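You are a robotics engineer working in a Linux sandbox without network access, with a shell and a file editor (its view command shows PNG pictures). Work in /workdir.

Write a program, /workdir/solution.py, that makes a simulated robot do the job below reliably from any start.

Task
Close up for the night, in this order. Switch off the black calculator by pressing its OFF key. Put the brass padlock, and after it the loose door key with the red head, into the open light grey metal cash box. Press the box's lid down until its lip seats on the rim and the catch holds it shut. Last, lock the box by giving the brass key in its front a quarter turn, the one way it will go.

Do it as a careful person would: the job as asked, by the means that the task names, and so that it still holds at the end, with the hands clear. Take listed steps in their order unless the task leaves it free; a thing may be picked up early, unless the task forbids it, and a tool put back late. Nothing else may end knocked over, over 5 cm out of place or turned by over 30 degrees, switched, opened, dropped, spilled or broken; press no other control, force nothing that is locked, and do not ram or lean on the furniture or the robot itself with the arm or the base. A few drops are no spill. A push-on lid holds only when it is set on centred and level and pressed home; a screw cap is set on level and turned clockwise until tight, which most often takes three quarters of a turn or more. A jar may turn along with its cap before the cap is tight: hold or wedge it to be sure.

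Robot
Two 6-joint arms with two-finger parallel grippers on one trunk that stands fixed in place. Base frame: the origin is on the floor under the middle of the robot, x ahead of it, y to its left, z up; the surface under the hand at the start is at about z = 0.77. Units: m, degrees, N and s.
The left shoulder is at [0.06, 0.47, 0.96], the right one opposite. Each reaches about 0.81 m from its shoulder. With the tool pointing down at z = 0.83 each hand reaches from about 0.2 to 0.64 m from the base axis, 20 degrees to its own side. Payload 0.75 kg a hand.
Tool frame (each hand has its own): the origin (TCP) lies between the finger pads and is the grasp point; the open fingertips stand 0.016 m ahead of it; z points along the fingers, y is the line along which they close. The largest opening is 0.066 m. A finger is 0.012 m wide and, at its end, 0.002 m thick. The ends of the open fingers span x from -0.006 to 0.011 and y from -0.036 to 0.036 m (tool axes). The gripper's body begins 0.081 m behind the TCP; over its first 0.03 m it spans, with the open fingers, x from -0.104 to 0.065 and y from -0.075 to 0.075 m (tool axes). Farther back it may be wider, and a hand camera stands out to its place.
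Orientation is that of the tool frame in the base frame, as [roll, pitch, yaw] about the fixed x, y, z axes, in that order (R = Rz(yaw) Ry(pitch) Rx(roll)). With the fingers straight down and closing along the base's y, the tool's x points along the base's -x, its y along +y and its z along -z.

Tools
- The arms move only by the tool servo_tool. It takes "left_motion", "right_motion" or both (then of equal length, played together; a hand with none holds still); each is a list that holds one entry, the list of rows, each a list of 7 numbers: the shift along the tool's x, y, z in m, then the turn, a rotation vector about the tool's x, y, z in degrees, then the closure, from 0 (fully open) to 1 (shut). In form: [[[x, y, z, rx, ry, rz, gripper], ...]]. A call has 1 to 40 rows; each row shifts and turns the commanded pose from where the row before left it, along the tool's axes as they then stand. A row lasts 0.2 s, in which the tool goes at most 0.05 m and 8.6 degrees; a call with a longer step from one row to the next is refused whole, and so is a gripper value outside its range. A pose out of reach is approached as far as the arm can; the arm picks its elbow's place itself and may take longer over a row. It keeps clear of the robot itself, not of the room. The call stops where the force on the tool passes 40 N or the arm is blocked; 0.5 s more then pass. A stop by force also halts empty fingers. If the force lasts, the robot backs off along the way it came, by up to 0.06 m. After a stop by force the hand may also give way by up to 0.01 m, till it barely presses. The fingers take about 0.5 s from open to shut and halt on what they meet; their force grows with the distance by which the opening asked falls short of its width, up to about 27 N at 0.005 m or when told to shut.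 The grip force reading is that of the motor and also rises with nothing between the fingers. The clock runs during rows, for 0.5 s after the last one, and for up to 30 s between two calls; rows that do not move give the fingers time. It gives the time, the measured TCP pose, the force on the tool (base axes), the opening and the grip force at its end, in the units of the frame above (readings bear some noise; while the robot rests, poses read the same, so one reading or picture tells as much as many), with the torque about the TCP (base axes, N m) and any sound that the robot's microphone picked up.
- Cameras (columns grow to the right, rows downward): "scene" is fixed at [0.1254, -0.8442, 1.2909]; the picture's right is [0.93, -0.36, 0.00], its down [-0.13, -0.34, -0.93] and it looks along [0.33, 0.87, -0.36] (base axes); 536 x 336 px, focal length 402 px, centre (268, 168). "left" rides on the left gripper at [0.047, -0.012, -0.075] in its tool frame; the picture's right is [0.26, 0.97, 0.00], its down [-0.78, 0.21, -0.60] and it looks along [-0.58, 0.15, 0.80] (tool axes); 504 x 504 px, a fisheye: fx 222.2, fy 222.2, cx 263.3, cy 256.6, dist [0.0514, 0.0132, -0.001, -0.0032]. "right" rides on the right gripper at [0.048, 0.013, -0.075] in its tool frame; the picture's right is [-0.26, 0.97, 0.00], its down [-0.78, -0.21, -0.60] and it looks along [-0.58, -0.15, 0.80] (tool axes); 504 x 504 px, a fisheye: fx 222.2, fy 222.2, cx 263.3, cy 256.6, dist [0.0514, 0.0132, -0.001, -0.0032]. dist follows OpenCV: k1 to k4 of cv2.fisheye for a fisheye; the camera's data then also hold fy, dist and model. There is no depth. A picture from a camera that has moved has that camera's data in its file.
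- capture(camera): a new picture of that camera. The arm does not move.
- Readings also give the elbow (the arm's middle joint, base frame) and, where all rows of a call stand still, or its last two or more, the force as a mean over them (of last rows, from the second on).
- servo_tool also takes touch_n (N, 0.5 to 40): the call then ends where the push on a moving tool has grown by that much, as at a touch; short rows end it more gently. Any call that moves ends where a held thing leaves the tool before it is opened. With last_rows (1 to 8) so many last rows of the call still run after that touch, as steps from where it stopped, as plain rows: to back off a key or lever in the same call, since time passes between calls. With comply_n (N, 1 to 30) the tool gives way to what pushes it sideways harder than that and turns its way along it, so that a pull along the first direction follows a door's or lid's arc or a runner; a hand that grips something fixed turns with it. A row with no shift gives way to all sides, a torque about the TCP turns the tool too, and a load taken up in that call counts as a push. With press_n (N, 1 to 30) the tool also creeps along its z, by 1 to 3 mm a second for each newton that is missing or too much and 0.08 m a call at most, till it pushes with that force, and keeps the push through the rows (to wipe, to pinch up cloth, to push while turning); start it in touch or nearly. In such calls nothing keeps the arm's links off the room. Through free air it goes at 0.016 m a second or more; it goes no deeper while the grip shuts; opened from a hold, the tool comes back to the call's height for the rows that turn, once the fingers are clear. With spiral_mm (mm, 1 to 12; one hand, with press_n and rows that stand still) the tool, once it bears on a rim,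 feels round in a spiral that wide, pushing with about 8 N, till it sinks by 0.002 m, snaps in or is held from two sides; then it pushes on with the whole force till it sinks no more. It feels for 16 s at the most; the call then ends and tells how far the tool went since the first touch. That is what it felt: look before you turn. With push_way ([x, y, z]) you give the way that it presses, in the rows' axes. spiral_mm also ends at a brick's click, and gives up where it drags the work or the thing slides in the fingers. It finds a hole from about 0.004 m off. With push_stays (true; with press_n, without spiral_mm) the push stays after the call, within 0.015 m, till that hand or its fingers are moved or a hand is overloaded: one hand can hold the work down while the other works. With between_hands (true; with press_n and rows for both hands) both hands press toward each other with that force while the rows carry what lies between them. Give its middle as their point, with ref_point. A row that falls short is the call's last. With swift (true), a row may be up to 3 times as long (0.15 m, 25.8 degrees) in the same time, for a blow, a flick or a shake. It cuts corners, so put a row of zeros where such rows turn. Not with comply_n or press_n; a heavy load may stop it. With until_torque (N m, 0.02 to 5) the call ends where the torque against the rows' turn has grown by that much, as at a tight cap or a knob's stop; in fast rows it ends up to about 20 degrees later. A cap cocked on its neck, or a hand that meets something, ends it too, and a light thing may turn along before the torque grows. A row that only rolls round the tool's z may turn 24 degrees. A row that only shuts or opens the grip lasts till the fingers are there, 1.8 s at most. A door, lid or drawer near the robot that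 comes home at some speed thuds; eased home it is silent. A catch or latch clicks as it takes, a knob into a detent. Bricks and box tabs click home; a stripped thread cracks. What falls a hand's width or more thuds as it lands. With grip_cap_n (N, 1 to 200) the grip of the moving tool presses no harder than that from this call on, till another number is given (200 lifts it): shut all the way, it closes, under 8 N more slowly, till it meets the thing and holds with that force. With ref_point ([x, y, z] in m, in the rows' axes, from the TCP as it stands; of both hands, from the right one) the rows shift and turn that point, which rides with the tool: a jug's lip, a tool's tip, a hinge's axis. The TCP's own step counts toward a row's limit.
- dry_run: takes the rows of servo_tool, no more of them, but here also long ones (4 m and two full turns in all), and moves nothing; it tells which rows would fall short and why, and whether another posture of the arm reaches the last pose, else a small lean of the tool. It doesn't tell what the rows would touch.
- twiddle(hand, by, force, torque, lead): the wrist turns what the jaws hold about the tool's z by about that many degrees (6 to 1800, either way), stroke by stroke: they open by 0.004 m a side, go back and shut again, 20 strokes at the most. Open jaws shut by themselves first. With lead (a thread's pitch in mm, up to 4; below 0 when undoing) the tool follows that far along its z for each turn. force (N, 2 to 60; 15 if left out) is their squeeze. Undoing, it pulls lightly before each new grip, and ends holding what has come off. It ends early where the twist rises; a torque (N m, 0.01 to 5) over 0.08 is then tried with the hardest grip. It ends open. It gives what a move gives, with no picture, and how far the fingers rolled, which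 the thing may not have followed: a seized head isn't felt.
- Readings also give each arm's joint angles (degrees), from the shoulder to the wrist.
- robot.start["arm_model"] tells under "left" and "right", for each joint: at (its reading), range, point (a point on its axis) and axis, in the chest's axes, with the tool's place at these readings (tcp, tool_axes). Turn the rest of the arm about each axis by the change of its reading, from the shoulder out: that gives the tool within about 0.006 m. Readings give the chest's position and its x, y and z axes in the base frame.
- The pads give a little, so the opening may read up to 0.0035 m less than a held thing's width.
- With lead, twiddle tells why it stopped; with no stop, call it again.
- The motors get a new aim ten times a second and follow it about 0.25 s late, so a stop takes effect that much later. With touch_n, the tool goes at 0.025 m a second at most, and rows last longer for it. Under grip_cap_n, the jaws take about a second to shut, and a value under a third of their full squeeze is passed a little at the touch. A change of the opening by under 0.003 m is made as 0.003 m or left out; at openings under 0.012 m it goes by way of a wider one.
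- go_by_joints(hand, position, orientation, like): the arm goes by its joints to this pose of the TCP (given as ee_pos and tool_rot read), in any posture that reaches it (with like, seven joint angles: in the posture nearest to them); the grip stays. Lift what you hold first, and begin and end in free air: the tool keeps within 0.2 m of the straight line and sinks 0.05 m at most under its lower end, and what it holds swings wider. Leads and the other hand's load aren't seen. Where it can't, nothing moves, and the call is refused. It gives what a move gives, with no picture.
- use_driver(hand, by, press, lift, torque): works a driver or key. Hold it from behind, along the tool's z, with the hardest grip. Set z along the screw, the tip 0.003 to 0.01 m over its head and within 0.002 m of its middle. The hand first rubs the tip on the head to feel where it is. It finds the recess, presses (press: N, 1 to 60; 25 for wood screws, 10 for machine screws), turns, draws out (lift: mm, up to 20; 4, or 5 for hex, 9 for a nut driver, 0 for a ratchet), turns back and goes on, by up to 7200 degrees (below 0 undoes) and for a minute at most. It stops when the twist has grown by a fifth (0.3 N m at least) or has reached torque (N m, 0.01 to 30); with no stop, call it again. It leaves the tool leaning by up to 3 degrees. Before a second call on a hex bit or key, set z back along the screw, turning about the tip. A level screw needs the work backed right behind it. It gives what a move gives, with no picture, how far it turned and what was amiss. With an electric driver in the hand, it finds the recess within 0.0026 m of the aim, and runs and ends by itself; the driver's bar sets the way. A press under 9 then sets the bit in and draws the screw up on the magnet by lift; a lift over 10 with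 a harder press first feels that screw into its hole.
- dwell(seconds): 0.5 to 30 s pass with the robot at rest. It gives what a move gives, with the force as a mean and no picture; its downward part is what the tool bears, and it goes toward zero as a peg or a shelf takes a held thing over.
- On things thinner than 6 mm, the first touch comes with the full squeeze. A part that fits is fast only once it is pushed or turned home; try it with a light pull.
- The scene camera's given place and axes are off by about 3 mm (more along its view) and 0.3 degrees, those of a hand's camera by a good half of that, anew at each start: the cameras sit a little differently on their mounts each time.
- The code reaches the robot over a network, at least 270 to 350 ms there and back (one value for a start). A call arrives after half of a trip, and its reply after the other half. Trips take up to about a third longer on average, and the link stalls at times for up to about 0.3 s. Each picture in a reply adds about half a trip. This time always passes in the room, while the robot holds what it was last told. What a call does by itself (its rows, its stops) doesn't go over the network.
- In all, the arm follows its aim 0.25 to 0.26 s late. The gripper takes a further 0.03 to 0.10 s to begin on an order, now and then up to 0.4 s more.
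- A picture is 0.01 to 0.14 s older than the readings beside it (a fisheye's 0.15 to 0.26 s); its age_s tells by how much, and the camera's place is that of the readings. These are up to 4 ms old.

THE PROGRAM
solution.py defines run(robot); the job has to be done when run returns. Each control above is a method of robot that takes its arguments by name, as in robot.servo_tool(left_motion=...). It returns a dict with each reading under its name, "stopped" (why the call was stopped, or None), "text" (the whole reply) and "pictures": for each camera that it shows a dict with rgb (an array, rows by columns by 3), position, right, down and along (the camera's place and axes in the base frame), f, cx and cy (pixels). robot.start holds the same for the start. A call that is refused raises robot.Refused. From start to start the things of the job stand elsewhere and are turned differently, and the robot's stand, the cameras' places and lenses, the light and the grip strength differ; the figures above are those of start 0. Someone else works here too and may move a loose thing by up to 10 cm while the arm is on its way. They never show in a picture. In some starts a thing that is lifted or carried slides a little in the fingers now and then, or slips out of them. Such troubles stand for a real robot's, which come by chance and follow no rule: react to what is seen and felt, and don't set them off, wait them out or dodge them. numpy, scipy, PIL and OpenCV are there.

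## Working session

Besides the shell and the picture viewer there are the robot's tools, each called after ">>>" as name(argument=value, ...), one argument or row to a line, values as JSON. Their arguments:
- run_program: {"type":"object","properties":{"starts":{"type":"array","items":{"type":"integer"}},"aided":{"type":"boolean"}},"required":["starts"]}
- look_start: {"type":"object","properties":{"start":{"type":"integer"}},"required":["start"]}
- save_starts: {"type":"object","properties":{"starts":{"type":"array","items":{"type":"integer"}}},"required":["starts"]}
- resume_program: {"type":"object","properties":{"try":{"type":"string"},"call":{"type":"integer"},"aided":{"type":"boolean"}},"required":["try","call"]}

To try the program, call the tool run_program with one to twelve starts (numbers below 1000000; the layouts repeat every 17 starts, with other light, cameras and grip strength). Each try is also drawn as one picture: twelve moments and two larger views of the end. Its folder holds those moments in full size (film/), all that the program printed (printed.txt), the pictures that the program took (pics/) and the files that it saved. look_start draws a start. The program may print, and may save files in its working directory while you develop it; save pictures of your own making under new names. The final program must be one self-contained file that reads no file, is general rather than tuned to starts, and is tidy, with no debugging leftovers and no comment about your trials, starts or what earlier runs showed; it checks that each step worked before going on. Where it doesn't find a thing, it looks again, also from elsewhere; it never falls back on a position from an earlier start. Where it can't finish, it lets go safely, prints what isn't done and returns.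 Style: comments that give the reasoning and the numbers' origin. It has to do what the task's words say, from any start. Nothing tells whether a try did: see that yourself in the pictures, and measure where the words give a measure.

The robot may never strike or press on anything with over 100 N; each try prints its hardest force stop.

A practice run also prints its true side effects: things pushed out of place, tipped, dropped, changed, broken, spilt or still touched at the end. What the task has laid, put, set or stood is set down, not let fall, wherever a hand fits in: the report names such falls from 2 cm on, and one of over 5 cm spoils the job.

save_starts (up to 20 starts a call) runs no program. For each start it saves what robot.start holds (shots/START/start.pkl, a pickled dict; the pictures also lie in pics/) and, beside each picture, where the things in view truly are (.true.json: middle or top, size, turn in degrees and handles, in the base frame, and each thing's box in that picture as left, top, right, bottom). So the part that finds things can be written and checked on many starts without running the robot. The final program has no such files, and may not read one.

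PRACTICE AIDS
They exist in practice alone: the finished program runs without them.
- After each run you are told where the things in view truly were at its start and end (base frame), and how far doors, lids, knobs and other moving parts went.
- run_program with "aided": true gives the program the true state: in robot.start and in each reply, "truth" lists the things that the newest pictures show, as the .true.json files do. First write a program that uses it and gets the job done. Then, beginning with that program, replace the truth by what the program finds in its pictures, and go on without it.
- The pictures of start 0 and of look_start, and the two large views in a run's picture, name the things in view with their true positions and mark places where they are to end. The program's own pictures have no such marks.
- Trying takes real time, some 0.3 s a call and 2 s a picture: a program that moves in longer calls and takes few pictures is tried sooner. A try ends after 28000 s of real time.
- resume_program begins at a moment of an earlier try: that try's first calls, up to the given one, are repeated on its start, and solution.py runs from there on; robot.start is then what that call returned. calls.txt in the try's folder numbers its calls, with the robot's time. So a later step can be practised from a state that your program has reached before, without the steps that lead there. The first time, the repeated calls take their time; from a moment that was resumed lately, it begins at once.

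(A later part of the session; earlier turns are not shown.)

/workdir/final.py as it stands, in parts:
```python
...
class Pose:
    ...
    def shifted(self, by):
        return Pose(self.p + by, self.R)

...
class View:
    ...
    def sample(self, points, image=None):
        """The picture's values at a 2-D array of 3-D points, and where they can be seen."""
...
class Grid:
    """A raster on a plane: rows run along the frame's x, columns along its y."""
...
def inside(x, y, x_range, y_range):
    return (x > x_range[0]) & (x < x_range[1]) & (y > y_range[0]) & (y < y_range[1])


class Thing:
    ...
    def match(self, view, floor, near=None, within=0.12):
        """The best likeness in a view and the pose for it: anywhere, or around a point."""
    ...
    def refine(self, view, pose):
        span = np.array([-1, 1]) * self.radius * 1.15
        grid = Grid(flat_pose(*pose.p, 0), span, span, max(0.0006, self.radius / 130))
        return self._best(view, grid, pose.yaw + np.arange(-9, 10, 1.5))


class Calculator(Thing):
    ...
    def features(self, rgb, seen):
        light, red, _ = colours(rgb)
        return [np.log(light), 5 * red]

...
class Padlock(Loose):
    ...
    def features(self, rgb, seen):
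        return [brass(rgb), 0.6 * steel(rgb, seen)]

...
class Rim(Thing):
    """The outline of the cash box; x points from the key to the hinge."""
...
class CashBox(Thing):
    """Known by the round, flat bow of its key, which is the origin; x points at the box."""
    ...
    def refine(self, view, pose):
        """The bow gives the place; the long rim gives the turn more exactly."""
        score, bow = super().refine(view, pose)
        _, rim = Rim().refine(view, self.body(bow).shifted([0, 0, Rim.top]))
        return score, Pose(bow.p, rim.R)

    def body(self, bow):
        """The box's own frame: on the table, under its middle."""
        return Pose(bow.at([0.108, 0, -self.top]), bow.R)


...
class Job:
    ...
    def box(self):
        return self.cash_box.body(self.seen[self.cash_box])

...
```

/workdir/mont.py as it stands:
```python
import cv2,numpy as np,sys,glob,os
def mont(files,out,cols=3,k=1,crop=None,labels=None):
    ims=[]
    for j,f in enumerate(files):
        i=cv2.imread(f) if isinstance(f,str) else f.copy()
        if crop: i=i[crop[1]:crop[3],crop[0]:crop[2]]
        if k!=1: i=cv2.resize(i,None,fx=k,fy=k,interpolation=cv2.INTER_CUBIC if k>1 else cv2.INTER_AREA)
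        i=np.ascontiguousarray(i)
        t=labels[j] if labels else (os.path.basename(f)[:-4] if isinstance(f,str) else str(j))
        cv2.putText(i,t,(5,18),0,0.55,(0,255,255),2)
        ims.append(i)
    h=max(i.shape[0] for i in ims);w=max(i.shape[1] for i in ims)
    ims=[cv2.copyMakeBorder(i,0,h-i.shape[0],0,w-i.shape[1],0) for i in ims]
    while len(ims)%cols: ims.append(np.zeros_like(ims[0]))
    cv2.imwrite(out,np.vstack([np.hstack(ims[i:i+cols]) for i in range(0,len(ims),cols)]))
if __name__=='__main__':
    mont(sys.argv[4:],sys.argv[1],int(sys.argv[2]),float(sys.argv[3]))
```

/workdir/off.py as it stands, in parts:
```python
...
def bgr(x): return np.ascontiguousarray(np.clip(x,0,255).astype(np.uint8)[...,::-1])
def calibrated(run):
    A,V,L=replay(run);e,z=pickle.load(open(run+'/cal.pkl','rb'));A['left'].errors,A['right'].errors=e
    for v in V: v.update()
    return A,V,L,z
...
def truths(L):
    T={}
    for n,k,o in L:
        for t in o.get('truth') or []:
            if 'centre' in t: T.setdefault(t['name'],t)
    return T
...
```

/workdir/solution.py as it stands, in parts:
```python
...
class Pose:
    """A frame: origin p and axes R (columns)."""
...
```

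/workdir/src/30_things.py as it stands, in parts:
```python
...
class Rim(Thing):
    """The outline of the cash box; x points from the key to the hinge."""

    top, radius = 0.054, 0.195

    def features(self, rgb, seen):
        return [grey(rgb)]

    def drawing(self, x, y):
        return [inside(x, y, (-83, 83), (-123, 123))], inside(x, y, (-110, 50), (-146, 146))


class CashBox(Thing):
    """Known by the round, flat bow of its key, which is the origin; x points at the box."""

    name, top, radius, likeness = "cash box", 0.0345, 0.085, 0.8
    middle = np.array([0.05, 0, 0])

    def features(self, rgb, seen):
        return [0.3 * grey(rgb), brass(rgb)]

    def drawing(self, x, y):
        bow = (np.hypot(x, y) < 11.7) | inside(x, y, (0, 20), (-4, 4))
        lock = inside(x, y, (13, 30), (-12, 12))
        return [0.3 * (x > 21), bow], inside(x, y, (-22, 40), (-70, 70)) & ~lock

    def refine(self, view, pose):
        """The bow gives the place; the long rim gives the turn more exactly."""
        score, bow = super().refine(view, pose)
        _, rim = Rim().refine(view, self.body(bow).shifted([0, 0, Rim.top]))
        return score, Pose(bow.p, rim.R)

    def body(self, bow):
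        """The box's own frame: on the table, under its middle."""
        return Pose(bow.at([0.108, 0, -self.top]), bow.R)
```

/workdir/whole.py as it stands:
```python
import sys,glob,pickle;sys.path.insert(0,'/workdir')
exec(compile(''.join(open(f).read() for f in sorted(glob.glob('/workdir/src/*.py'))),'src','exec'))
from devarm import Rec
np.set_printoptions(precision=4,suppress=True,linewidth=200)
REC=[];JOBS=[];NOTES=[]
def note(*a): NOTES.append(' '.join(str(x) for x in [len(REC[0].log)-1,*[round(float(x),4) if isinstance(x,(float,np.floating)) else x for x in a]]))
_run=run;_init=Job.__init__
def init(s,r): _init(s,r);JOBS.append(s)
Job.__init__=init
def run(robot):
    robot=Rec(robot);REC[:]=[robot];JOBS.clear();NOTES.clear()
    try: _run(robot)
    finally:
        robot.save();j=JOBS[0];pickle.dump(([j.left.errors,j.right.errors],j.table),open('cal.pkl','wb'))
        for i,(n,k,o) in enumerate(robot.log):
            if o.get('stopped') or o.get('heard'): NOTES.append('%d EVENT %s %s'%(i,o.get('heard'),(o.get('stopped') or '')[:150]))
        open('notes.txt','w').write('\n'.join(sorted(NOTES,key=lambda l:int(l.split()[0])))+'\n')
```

```bash
cd /workdir && cat > t_box.py <<'EOF'
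from off import *
run=sys.argv[1];calls=[int(x) for x in sys.argv[2:]]
A,V,L,z=calibrated(run)
cb=CashBox();ims=[]
for v in V:
    if v.call in calls:
        s,p=cb.match(v,z,np.array([.392,.015,0]))
        g=Grid(p,(-.06,.06),(-.1,.1),.0005)
        rgb,seen=v.sample(g.points)
        f=cb.features(rgb,seen)
        print(v.call,s,p.p)
        ims+= [bgr(rgb),bgr(np.dstack([f[0]/.3*255]*3)),bgr(np.dstack([f[1]*255]*3))]
cv2.imwrite('v/box.png',np.vstack([np.hstack(ims[i:i+3]) for i in range(0,len(ims),3)]))
EOF
python3 t_box.py runs/020_start55 49 82 104
```

```text
49 0.89596176 [0.3927 0.0157 0.8086]
82 0.79350585 [0.3947 0.0163 0.8086]
104 0.20893958 [ 0.5679 -0.1085  0.8086]
```

View /workdir/v/box.png

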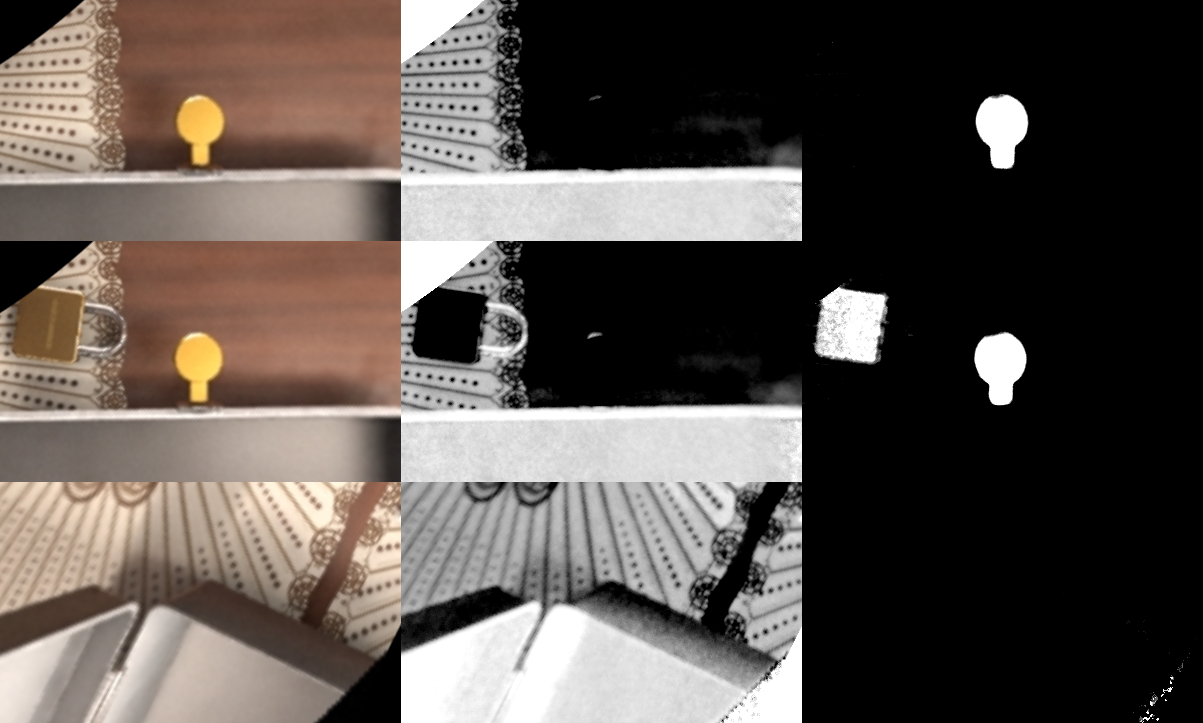

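View /workdir/runs/021_start102/film.png

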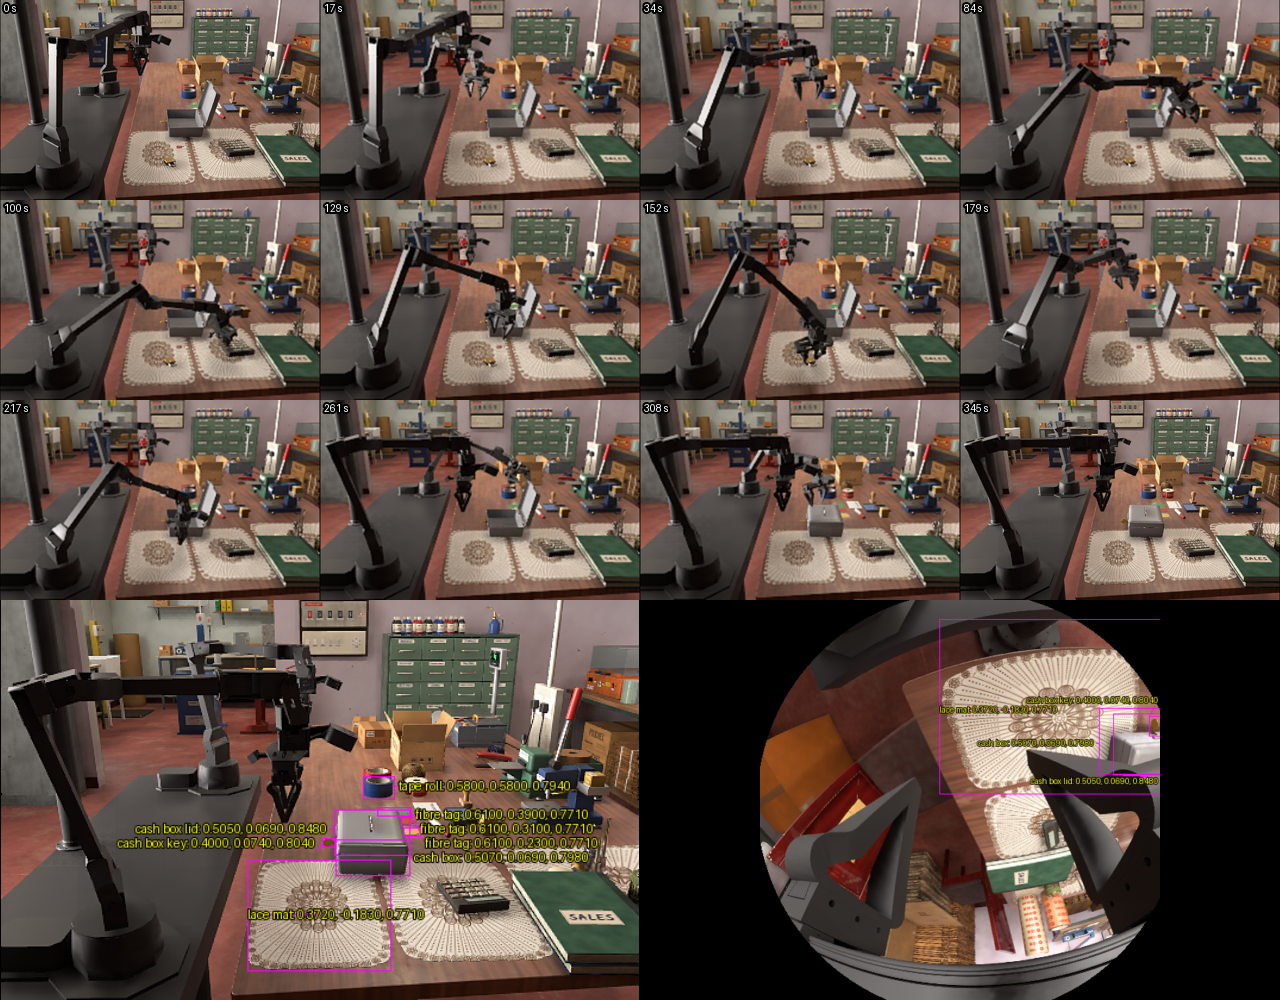

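```bash
cd /workdir && cat > t_box2.py <<'EOF'
from off import *
class B2(CashBox):
    def drawing(self, x, y):
        bow = (np.hypot(x, y) < 11.7) | inside(x, y, (0, 20), (-4, 4))
        lock = inside(x, y, (13, 30), (-12, 12))
        return [0.3 * (x > 21), bow], (inside(x, y, (-22, 40), (-26, 26))|inside(x,y,(12,40),(-70,70))) & ~lock
out=[]
for run in sys.argv[1:]:
    A,V,L,z=calibrated(run)
    T=truths(L);b=np.array(T['cash box key']['centre']) if 'cash box key' in T else None
    calls=set(int(l.split()[0]) for l in open(run+'/notes.txt') if ' cash box ' in l)
    row=[]
    for v in V:
        r=[]
        for cb in (CashBox(),B2()):
            s,p=cb.match(v,z,b if v.call in calls and v.call>29 else None)
            r+=[s,np.linalg.norm((p.p-b)[:2])]
        out.append([v.call in calls and v.call>29]+r)
        if v.call in calls and v.call>29: row.append('%.2f/%.2f'%(r[0],r[2]))
    o=np.array(out,float)
    print(run,' '.join(row),flush=True)
o=np.array(out,float)
for k in (1,3):
    print('true close',np.sort(o[(o[:,0]>0)&(o[:,k+1]<.025),k])[:10],'false',np.sort(o[o[:,k+1]>=.025,k])[::-1][:10], 'n true>.8',(o[o[:,k+1]<.025,k]>.8).sum())
EOF
(time python3 t_box2.py runs/020_start55 runs/020_start52 runs/016_start44 runs/016_start45 > v/a.txt) 2>&1 & 
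cd /workdir; python3 t_box2.py runs/020_start53 runs/020_start57 runs/016_start46 runs/015_start38 runs/015_start39 > v/b.txt; wait; cat v/a.txt v/b.txt
```

```text
Still running in the background as job /tmp/bash_jobs.1000/3c1db3d4ce70 (pid 4017).
```

```bash
cd /workdir && cat v/a.txt v/b.txt; cat /tmp/bash_jobs.1000/3c1db3d4ce70/stderr; nproc; uptime
```

```text
runs/020_start55 0.90/0.91 0.79/0.92 0.79/0.91 0.80/0.90 0.21/0.17 0.79/0.92 0.79/0.91 0.80/0.90 0.61/0.69 0.79/0.91 0.79/0.92 0.80/0.90 0.19/0.15 0.79/0.92 0.79/0.91 0.79/0.90
runs/020_start52 0.91/0.93 0.91/0.93 0.91/0.93 0.91/0.93 0.90/0.92 0.87/0.89 0.90/0.93 0.91/0.93 0.92/0.94
runs/016_start44 0.91/0.94 0.91/0.93 0.89/0.92 0.91/0.93 0.92/0.94
runs/016_start45 0.90/0.92 0.90/0.92 0.90/0.92 0.89/0.92 0.87/0.91 0.88/0.92 0.89/0.93
true close [0.7866 0.7882 0.7892 0.7916 0.7926 0.7929 0.7932 0.7936 0.7942 0.7956] false [0.8152 0.8119 0.794  0.7685 0.7589 0.7492 0.7374 0.7361 0.716  0.7141] n true>.8 76
true close [0.8893 0.8962 0.8991 0.8992 0.8993 0.9084 0.9094 0.9095 0.9102 0.9112] false [0.8356 0.8177 0.7945 0.7893 0.7859 0.7858 0.7685 0.7654 0.7525 0.7325] n true>.8 89
runs/020_start53 0.92/0.93 0.92/0.93 0.91/0.93 0.91/0.93 0.92/0.93 0.91/0.93 0.91/0.93 0.90/0.93 0.90/0.92 0.91/0.94
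runs/020_start57 0.89/0.91 0.89/0.91 0.88/0.91 0.88/0.91 0.89/0.93
runs/016_start46 0.89/0.92 0.89/0.92 0.88/0.92 0.89/0.93 0.90/0.93 0.91/0.94
runs/015_start38 0.89/0.92 0.89/0.92 0.89/0.92 0.90/0.93 0.91/0.94
runs/015_start39 0.89/0.91 0.89/0.91 0.91/0.93 0.92/0.94 0.93/0.95
true close [0.8784 0.8814 0.8837 0.8853 0.886  0.8868 0.8878 0.8885 0.8901 0.8921] false [0.8306 0.8104 0.7979 0.7553 0.7549 0.7504 0.7369 0.7367 0.7031 0.703 ] n true>.8 90
true close [0.9087 0.9094 0.9095 0.9102 0.9114 0.9127 0.9153 0.9164 0.9165 0.9172] false [0.8569 0.8389 0.8136 0.7991 0.7725 0.7544 0.7448 0.7428 0.742  0.7201] n true>.8 90
2
 20:38:32 up  2:31,  0 users,  load average: 1.49, 1.96, 1.58
```

```bash
cd /workdir && python3 - <<'EOF'
s=open('src/30_things.py').read()
s=s.replace("""        return [0.3 * (x > 21), bow], inside(x, y, (-22, 40), (-70, 70)) & ~lock
""","""        # Little of the table counts, as the padlock may lie there.
        counts = inside(x, y, (-22, 40), (-26, 26)) | inside(x, y, (12, 40), (-70, 70))
        return [0.3 * (x > 21), bow], counts & ~lock
""")
open('src/30_things.py','w').write(s)
EOF
cat > t_box3.py <<'EOF'
from off import *
cv2.setNumThreads(1)
cb=CashBox()
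for run in sys.argv[1:]:
    A,V,L,z=calibrated(run)
    T=truths(L);b=np.array(T['cash box key']['centre']);pl=np.array(T['padlock']['centre']) if 'padlock' in T else b*0
    row=[]
    for v in V[2:]:
        if v.call>29: break
        s,p=cb.match(v,z)
        d=np.linalg.norm((p.p-b)[:2])
        row.append('%s%.2f%s'%(v.arm.side[0],s,'' if d<.025 else '(P)' if np.linalg.norm((p.p-pl)[:2])<.04 else '(%.2f,%.2f)'%tuple(p.p[:2]) if s>.7 else '(x)'))
    print(run,' '.join(row),flush=True)
EOF
export OMP_NUM_THREADS=1 OPENBLAS_NUM_THREADS=1
(python3 t_box3.py runs/014_* runs/015_* > v/a.txt &  python3 t_box3.py runs/016_* runs/020_start5[23] > v/b.txt; wait); cat v/a.txt v/b.txt
```

```text
runs/014_start35 l0.91 l0.91 l0.90 l0.91 r0.87 r0.71(0.44,-0.54) r0.65(P) r0.67(P) r0.49(x)
runs/014_start36 l0.92 l0.92 l0.91 l0.91 r0.89 r0.65(P) r0.67(P) r0.58(x) r0.49(x)
runs/014_start37 l0.92 l0.91 l0.90 l0.91 r0.90 r0.73(P) r0.69(P) r0.56(x) r0.46(x)
runs/014_start40 l0.92 l0.92 l0.90 l0.93 r0.89 r0.82 r0.92 r0.69(P) r0.51(x)
runs/015_start38 l0.93 l0.92 l0.90 l0.92 r0.91 r0.64(x) r0.94 r0.61(x) r0.41(x)
runs/015_start39 l0.93 l0.94 l0.91 l0.92 r0.89 r0.68(x) r0.70(P) r0.62(x) r0.44(x)
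runs/015_start41 l0.90 l0.92 l0.90 l0.90 r0.88 r0.50(P) r0.69(P) r0.61(P) r0.41(x)
runs/015_start42 l0.93 l0.92 l0.90 l0.92 r0.90 r0.75(P) r0.93 r0.76(P) r0.43(x)
runs/015_start43 l0.94 l0.94 l0.92 l0.94 r0.90 r0.66(P) r0.93 r0.70(P) r0.66(P)
runs/015_start49 l0.92 l0.92 l0.90 l0.89 r0.86 r0.71(P) r0.71(P) r0.76(P) r0.72(P)
runs/016_start44 l0.92 l0.92 l0.91 l0.92 r0.90 r0.72(P) r0.71(P) r0.71(P) r0.41(x)
runs/016_start45 l0.90 l0.92 l0.89 l0.91 r0.91 r0.85 r0.93 r0.71(P) r0.79(P)
runs/016_start46 l0.93 l0.93 l0.91 l0.93 r0.88 r0.68(P) r0.65(P) r0.81(P) r0.68(x)
runs/016_start47 l0.91 l0.90 l0.89 l0.92 r0.88 r0.68(P) r0.92 r0.57(x) r0.53(x)
runs/016_start48 l0.93 l0.93 l0.92 l0.92 r0.91 r0.80(P) r0.67(P) r0.58(x) r0.53(x)
runs/016_start50 l0.93 l0.93 l0.91 l0.94 r0.92 r0.48(P) r0.93 r0.68(P) r0.45(x)
runs/016_start51 l0.93 l0.92 l0.91 l0.92 r0.85 r0.67(P) r0.65(x) r0.68(P) r0.59(x)
runs/016_start66 l0.92 l0.92 l0.90 l0.90 r0.86 r0.70(0.43,-0.24) r0.72(P) r0.77(P) r0.69(P)
runs/020_start52 l0.92 l0.93 l0.91 l0.92 r0.87 r0.77(P) r0.69(P) r0.71(P) r0.49(x)
runs/020_start53 l0.92 l0.93 l0.90 l0.91 r0.91 r0.68(P) r0.69(P) r0.56(x) r0.39(x)
```

```bash
cd /workdir && cat > t_box4.py <<'EOF'
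from off import *
cv2.setNumThreads(1)
cb=CashBox()
for run in sys.argv[1:]:
    A,V,L,z=calibrated(run)
    T=truths(L);b=np.array(T['cash box key']['centre']);pl=np.array(T['padlock']['centre']) if 'padlock' in T else b*0
    calls=set(int(l.split()[0]) for l in open(run+'/notes.txt') if ' cash box ' in l)
    tr=[];fa=[]
    for v in V[2:]:
        if (v.call>29 and v.call in calls) or (v.call<29 and v.arm.side=='left'):
            s,p=cb.match(v,z,b,.02);r=Rim().refine(v,cb.body(p).shifted([0,0,Rim.top]))[0];tr.append('%s%.2f/%.2f'%(v.arm.side[0],s,r))
        elif v.arm.side=='right' and v.call<70:
            s,p=cb.match(v,z,pl,.02);r=Rim().refine(v,cb.body(p).shifted([0,0,Rim.top]))[0]
            if s>.7: fa.append('%.2f/%.2f'%(s,r))
    print(run,' '.join(tr),'| F',' '.join(fa),flush=True)
EOF
export OMP_NUM_THREADS=1 OPENBLAS_NUM_THREADS=1
(python3 t_box4.py runs/014_* runs/015_* > v/a.txt &  python3 t_box4.py runs/016_* runs/020_start5[235] > v/b.txt; wait); cat v/a.txt v/b.txt
```

```text
runs/014_start35 l0.91/0.83 l0.91/0.85 l0.90/0.78 l0.91/0.83 r0.87/0.84 r0.92/0.86 r0.92/0.76 l0.92/0.75 l0.92/0.79 l0.93/0.79 | F 0.77/0.25 0.77/0.22
runs/014_start36 l0.92/0.82 l0.92/0.81 l0.91/0.79 l0.91/0.76 r0.92/0.86 r0.92/0.77 l0.93/0.68 l0.93/0.75 l0.94/0.76 | F 0.74/0.45 0.74/0.47
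runs/014_start37 l0.92/0.81 l0.91/0.84 l0.90/0.79 l0.91/0.83 r0.93/0.87 r0.93/0.78 l0.93/0.73 l0.93/0.77 l0.94/0.77 | F 0.73/0.30 0.71/0.37 0.72/0.35
runs/014_start40 l0.92/0.76 l0.92/0.84 l0.90/0.84 l0.93/0.85 r0.91/0.84 r0.91/0.74 l0.92/0.72 l0.92/0.76 l0.94/0.74 | F 0.70/0.51 0.73/0.45
runs/015_start38 l0.93/0.83 l0.92/0.83 l0.90/0.81 l0.92/0.80 r0.92/0.86 r0.92/0.75 l0.92/0.70 l0.93/0.76 l0.94/0.75 | F 0.72/0.31
runs/015_start39 l0.93/0.83 l0.94/0.84 l0.91/0.82 l0.92/0.79 r0.91/0.81 r0.91/0.73 l0.93/0.72 l0.94/0.78 l0.95/0.80 | F 0.70/0.64 0.76/0.47
runs/015_start41 l0.91/0.82 l0.92/0.82 l0.90/0.80 l0.90/0.78 r0.91/0.81 r0.92/0.75 l0.93/0.69 l0.93/0.76 l0.94/0.76 | F 0.70/0.21 0.72/0.63
runs/015_start42 l0.93/0.79 l0.92/0.81 l0.90/0.78 l0.92/0.75 r0.91/0.88 r0.91/0.80 | F 0.75/0.32 0.76/0.16 0.71/0.18 0.78/0.30
runs/015_start43 l0.94/0.85 l0.94/0.85 l0.92/0.84 l0.94/0.82 r0.92/0.87 r0.92/0.85 r0.92/0.76 l0.93/0.73 l0.94/0.77 l0.95/0.77 | F 0.70/0.47 0.70/0.27 0.73/0.40
runs/015_start49 l0.92/0.89 l0.92/0.79 l0.90/0.73 l0.89/0.74 r0.90/0.80 r0.93/0.70 l0.92/0.66 l0.93/0.73 l0.94/0.74 | F 0.73/0.72 0.71/0.33 0.71/0.36 0.76/0.44 0.72/0.46 0.73/0.38 0.76/0.47
runs/016_start44 l0.92/0.84 l0.92/0.84 l0.91/0.82 l0.92/0.80 r0.94/0.85 r0.93/0.74 l0.92/0.73 l0.93/0.77 l0.94/0.76 | F 0.73/0.46 0.72/0.66 0.71/0.47 0.71/0.34 0.71/0.28 0.72/0.10
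runs/016_start45 l0.90/0.70 l0.92/0.79 l0.89/0.78 l0.91/0.80 r0.92/0.84 r0.92/0.84 r0.92/0.74 r0.92/0.74 l0.91/0.65 l0.92/0.72 l0.93/0.70 | F 0.70/0.46 0.70/0.61 0.71/0.56 0.80/0.67 0.71/0.54 0.74/0.36
runs/016_start46 l0.93/0.82 l0.93/0.83 l0.91/0.80 l0.93/0.79 r0.92/0.81 r0.92/0.72 r0.92/0.71 l0.93/0.69 l0.93/0.75 l0.94/0.75 | F 0.81/0.32 0.70/0.62 0.72/0.41
runs/016_start47 l0.91/0.77 l0.90/0.79 l0.89/0.77 l0.92/0.73 r0.92/0.81 r0.92/0.72 r0.92/0.71 l0.90/0.65 l0.92/0.72 l0.93/0.72 | F 0.72/0.48
runs/016_start48 l0.93/0.86 l0.93/0.86 l0.91/0.85 l0.92/0.84 r0.93/0.87 r0.93/0.78 l0.93/0.74 l0.94/0.77 l0.95/0.78 | F 0.81/0.37 0.75/0.54
runs/016_start50 l0.93/0.83 l0.93/0.85 l0.91/0.82 l0.94/0.81 r0.92/0.85 r0.93/0.75 l0.92/0.72 l0.94/0.76 l0.94/0.76 | F 0.71/0.52 0.79/0.73 0.73/0.14 0.75/0.16
runs/016_start51 l0.93/0.83 l0.92/0.84 l0.91/0.82 l0.92/0.81 r0.90/0.80 r0.90/0.71 l0.93/0.73 l0.93/0.76 l0.94/0.77 | F 0.75/0.28
runs/016_start66 l0.92/0.90 l0.92/0.81 l0.90/0.76 l0.90/0.77 r0.94/0.83 r0.93/0.72 l0.93/0.69 l0.95/0.75 l0.95/0.78 | F 0.70/0.38 0.72/0.35 0.77/0.44 0.72/0.42 0.75/0.38
runs/020_start52 l0.92/0.83 l0.93/0.85 l0.91/0.78 l0.92/0.84 r0.93/0.83 r0.93/0.83 r0.93/0.82 r0.93/0.72 r0.92/0.72 r0.89/0.71 l0.93/0.75 l0.93/0.79 l0.94/0.80 | F 0.77/0.37 0.71/0.56 0.71/0.31 0.79/0.24
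runs/020_start53 l0.92/0.81 l0.93/0.81 l0.90/0.78 l0.91/0.76 r0.93/0.85 r0.93/0.90 r0.93/0.88 r0.93/0.79 r0.93/0.80 r0.93/0.81 r0.93/0.79 l0.93/0.68 l0.92/0.75 l0.94/0.75 | F 0.75/0.40
runs/020_start55 l0.90/0.76 l0.91/0.78 l0.89/0.75 l0.92/0.73 r0.91/0.87 r0.92/0.87 r0.91/0.87 r0.90/0.84 r0.00/0.47 r0.92/0.87 r0.91/0.87 r0.90/0.85 r0.69/0.85 r0.91/0.87 r0.92/0.87 r0.90/0.85 r0.00/0.44 r0.92/0.87 r0.91/0.87 r0.90/0.85 | F 0.73/0.33
```

```bash
cd /workdir && python3 - <<'EOF'
s=open('src/30_things.py').read()
s=s.replace('"cash box", 0.0345, 0.085, 0.8\n','"cash box", 0.0345, 0.085, 0.83\n')
s=s.replace('''        """The bow gives the place; the long rim gives the turn more exactly."""
        score, bow = super().refine(view, pose)
        _, rim = Rim().refine(view, self.body(bow).shifted([0, 0, Rim.top]))
        return score, Pose(bow.p, rim.R)
''','''        """The bow gives the place. The long rim gives the turn more exactly, and tells the bow
        from the padlock, which is brass too."""
        score, bow = super().refine(view, pose)
        fit, rim = Rim().refine(view, self.body(bow).shifted([0, 0, Rim.top]))
        return score * (fit > Rim.likeness), Pose(bow.p, rim.R)
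''')
s=s.replace("    top, radius = 0.054, 0.195\n","    top, radius, likeness = 0.054, 0.195, 0.5\n")
open('src/30_things.py','w').write(s)
EOF
cp whole.py solution.py; cat chk.py moved.py
```

```text
"""python3 chk.py RUNPREFIX: compact digest of notes"""
import sys,glob,re
for r in sorted(glob.glob('runs/%s*'%sys.argv[1]),key=lambda r:int(r.split('start')[1])):
    N=[l.split() for l in open(r+'/notes.txt') if l.strip()];o=[]
    for w in N:
        t=' '.join(w[1:])
        if t.startswith('EVENT'):
            if not re.fullmatch(r'EVENT (click,? ?)+',t): o.append('\n   !!'+w[0]+' '+t+'\n')
            else: o.append('*'*t.count('click'))
        elif t.startswith(('cash box','calculator','padlock','door key')):
            k=2 if t.startswith(('cash','door')) else 1
            o.append({'cas':'B','cal':'C','pad':'P','doo':'K'}[t[:3]]+'%.0f'%(100*float(w[k+1])))
        elif w[1]=='touch': o.append('t%.0f'%(1000*float(w[2])))
        elif w[1]=='gap': o.append('g%.0f'%(1000*float(w[2])))
        elif w[1]=='berth': o.append('@%s room%.0f drop%.0f'%(w[0],1000*float(w[2]),1000*float(w[3])))
        elif w[1]=='in': o.append('in%.0f'%(100*float(w[3])))
        elif w[1]=='lid': o.append('@%s lid%.0f'%(w[0],1000*float(w[2])))
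        elif w[1]=='bow': o.append('bow%.1f'%(1000*float(w[2])))
        else: o.append('['+t[:75]+']')
    print(r[5:],' '.join(o))
import sys,glob,pickle,numpy as np
for r in sorted(sum([glob.glob('runs/%s*'%a) for a in sys.argv[1:]],[])):
    L=pickle.load(open(r+'/log.pkl','rb'));last={};o=[]
    for i,(n,k,x) in enumerate(L):
        for t in x.get('truth') or []:
            if 'centre' in t and t['name'] in('padlock','door key','cash box','off key'):
                c=np.array(t['centre']);nm=t['name']
                if nm in last and np.linalg.norm(c-last[nm][1])>.015: o.append('%s %d-%d %.0fmm'%(nm,last[nm][0],i,1e3*np.linalg.norm(c-last[nm][1])))
                last[nm]=(i,c)
    print(r[5:],*o,sep=' | ')
```

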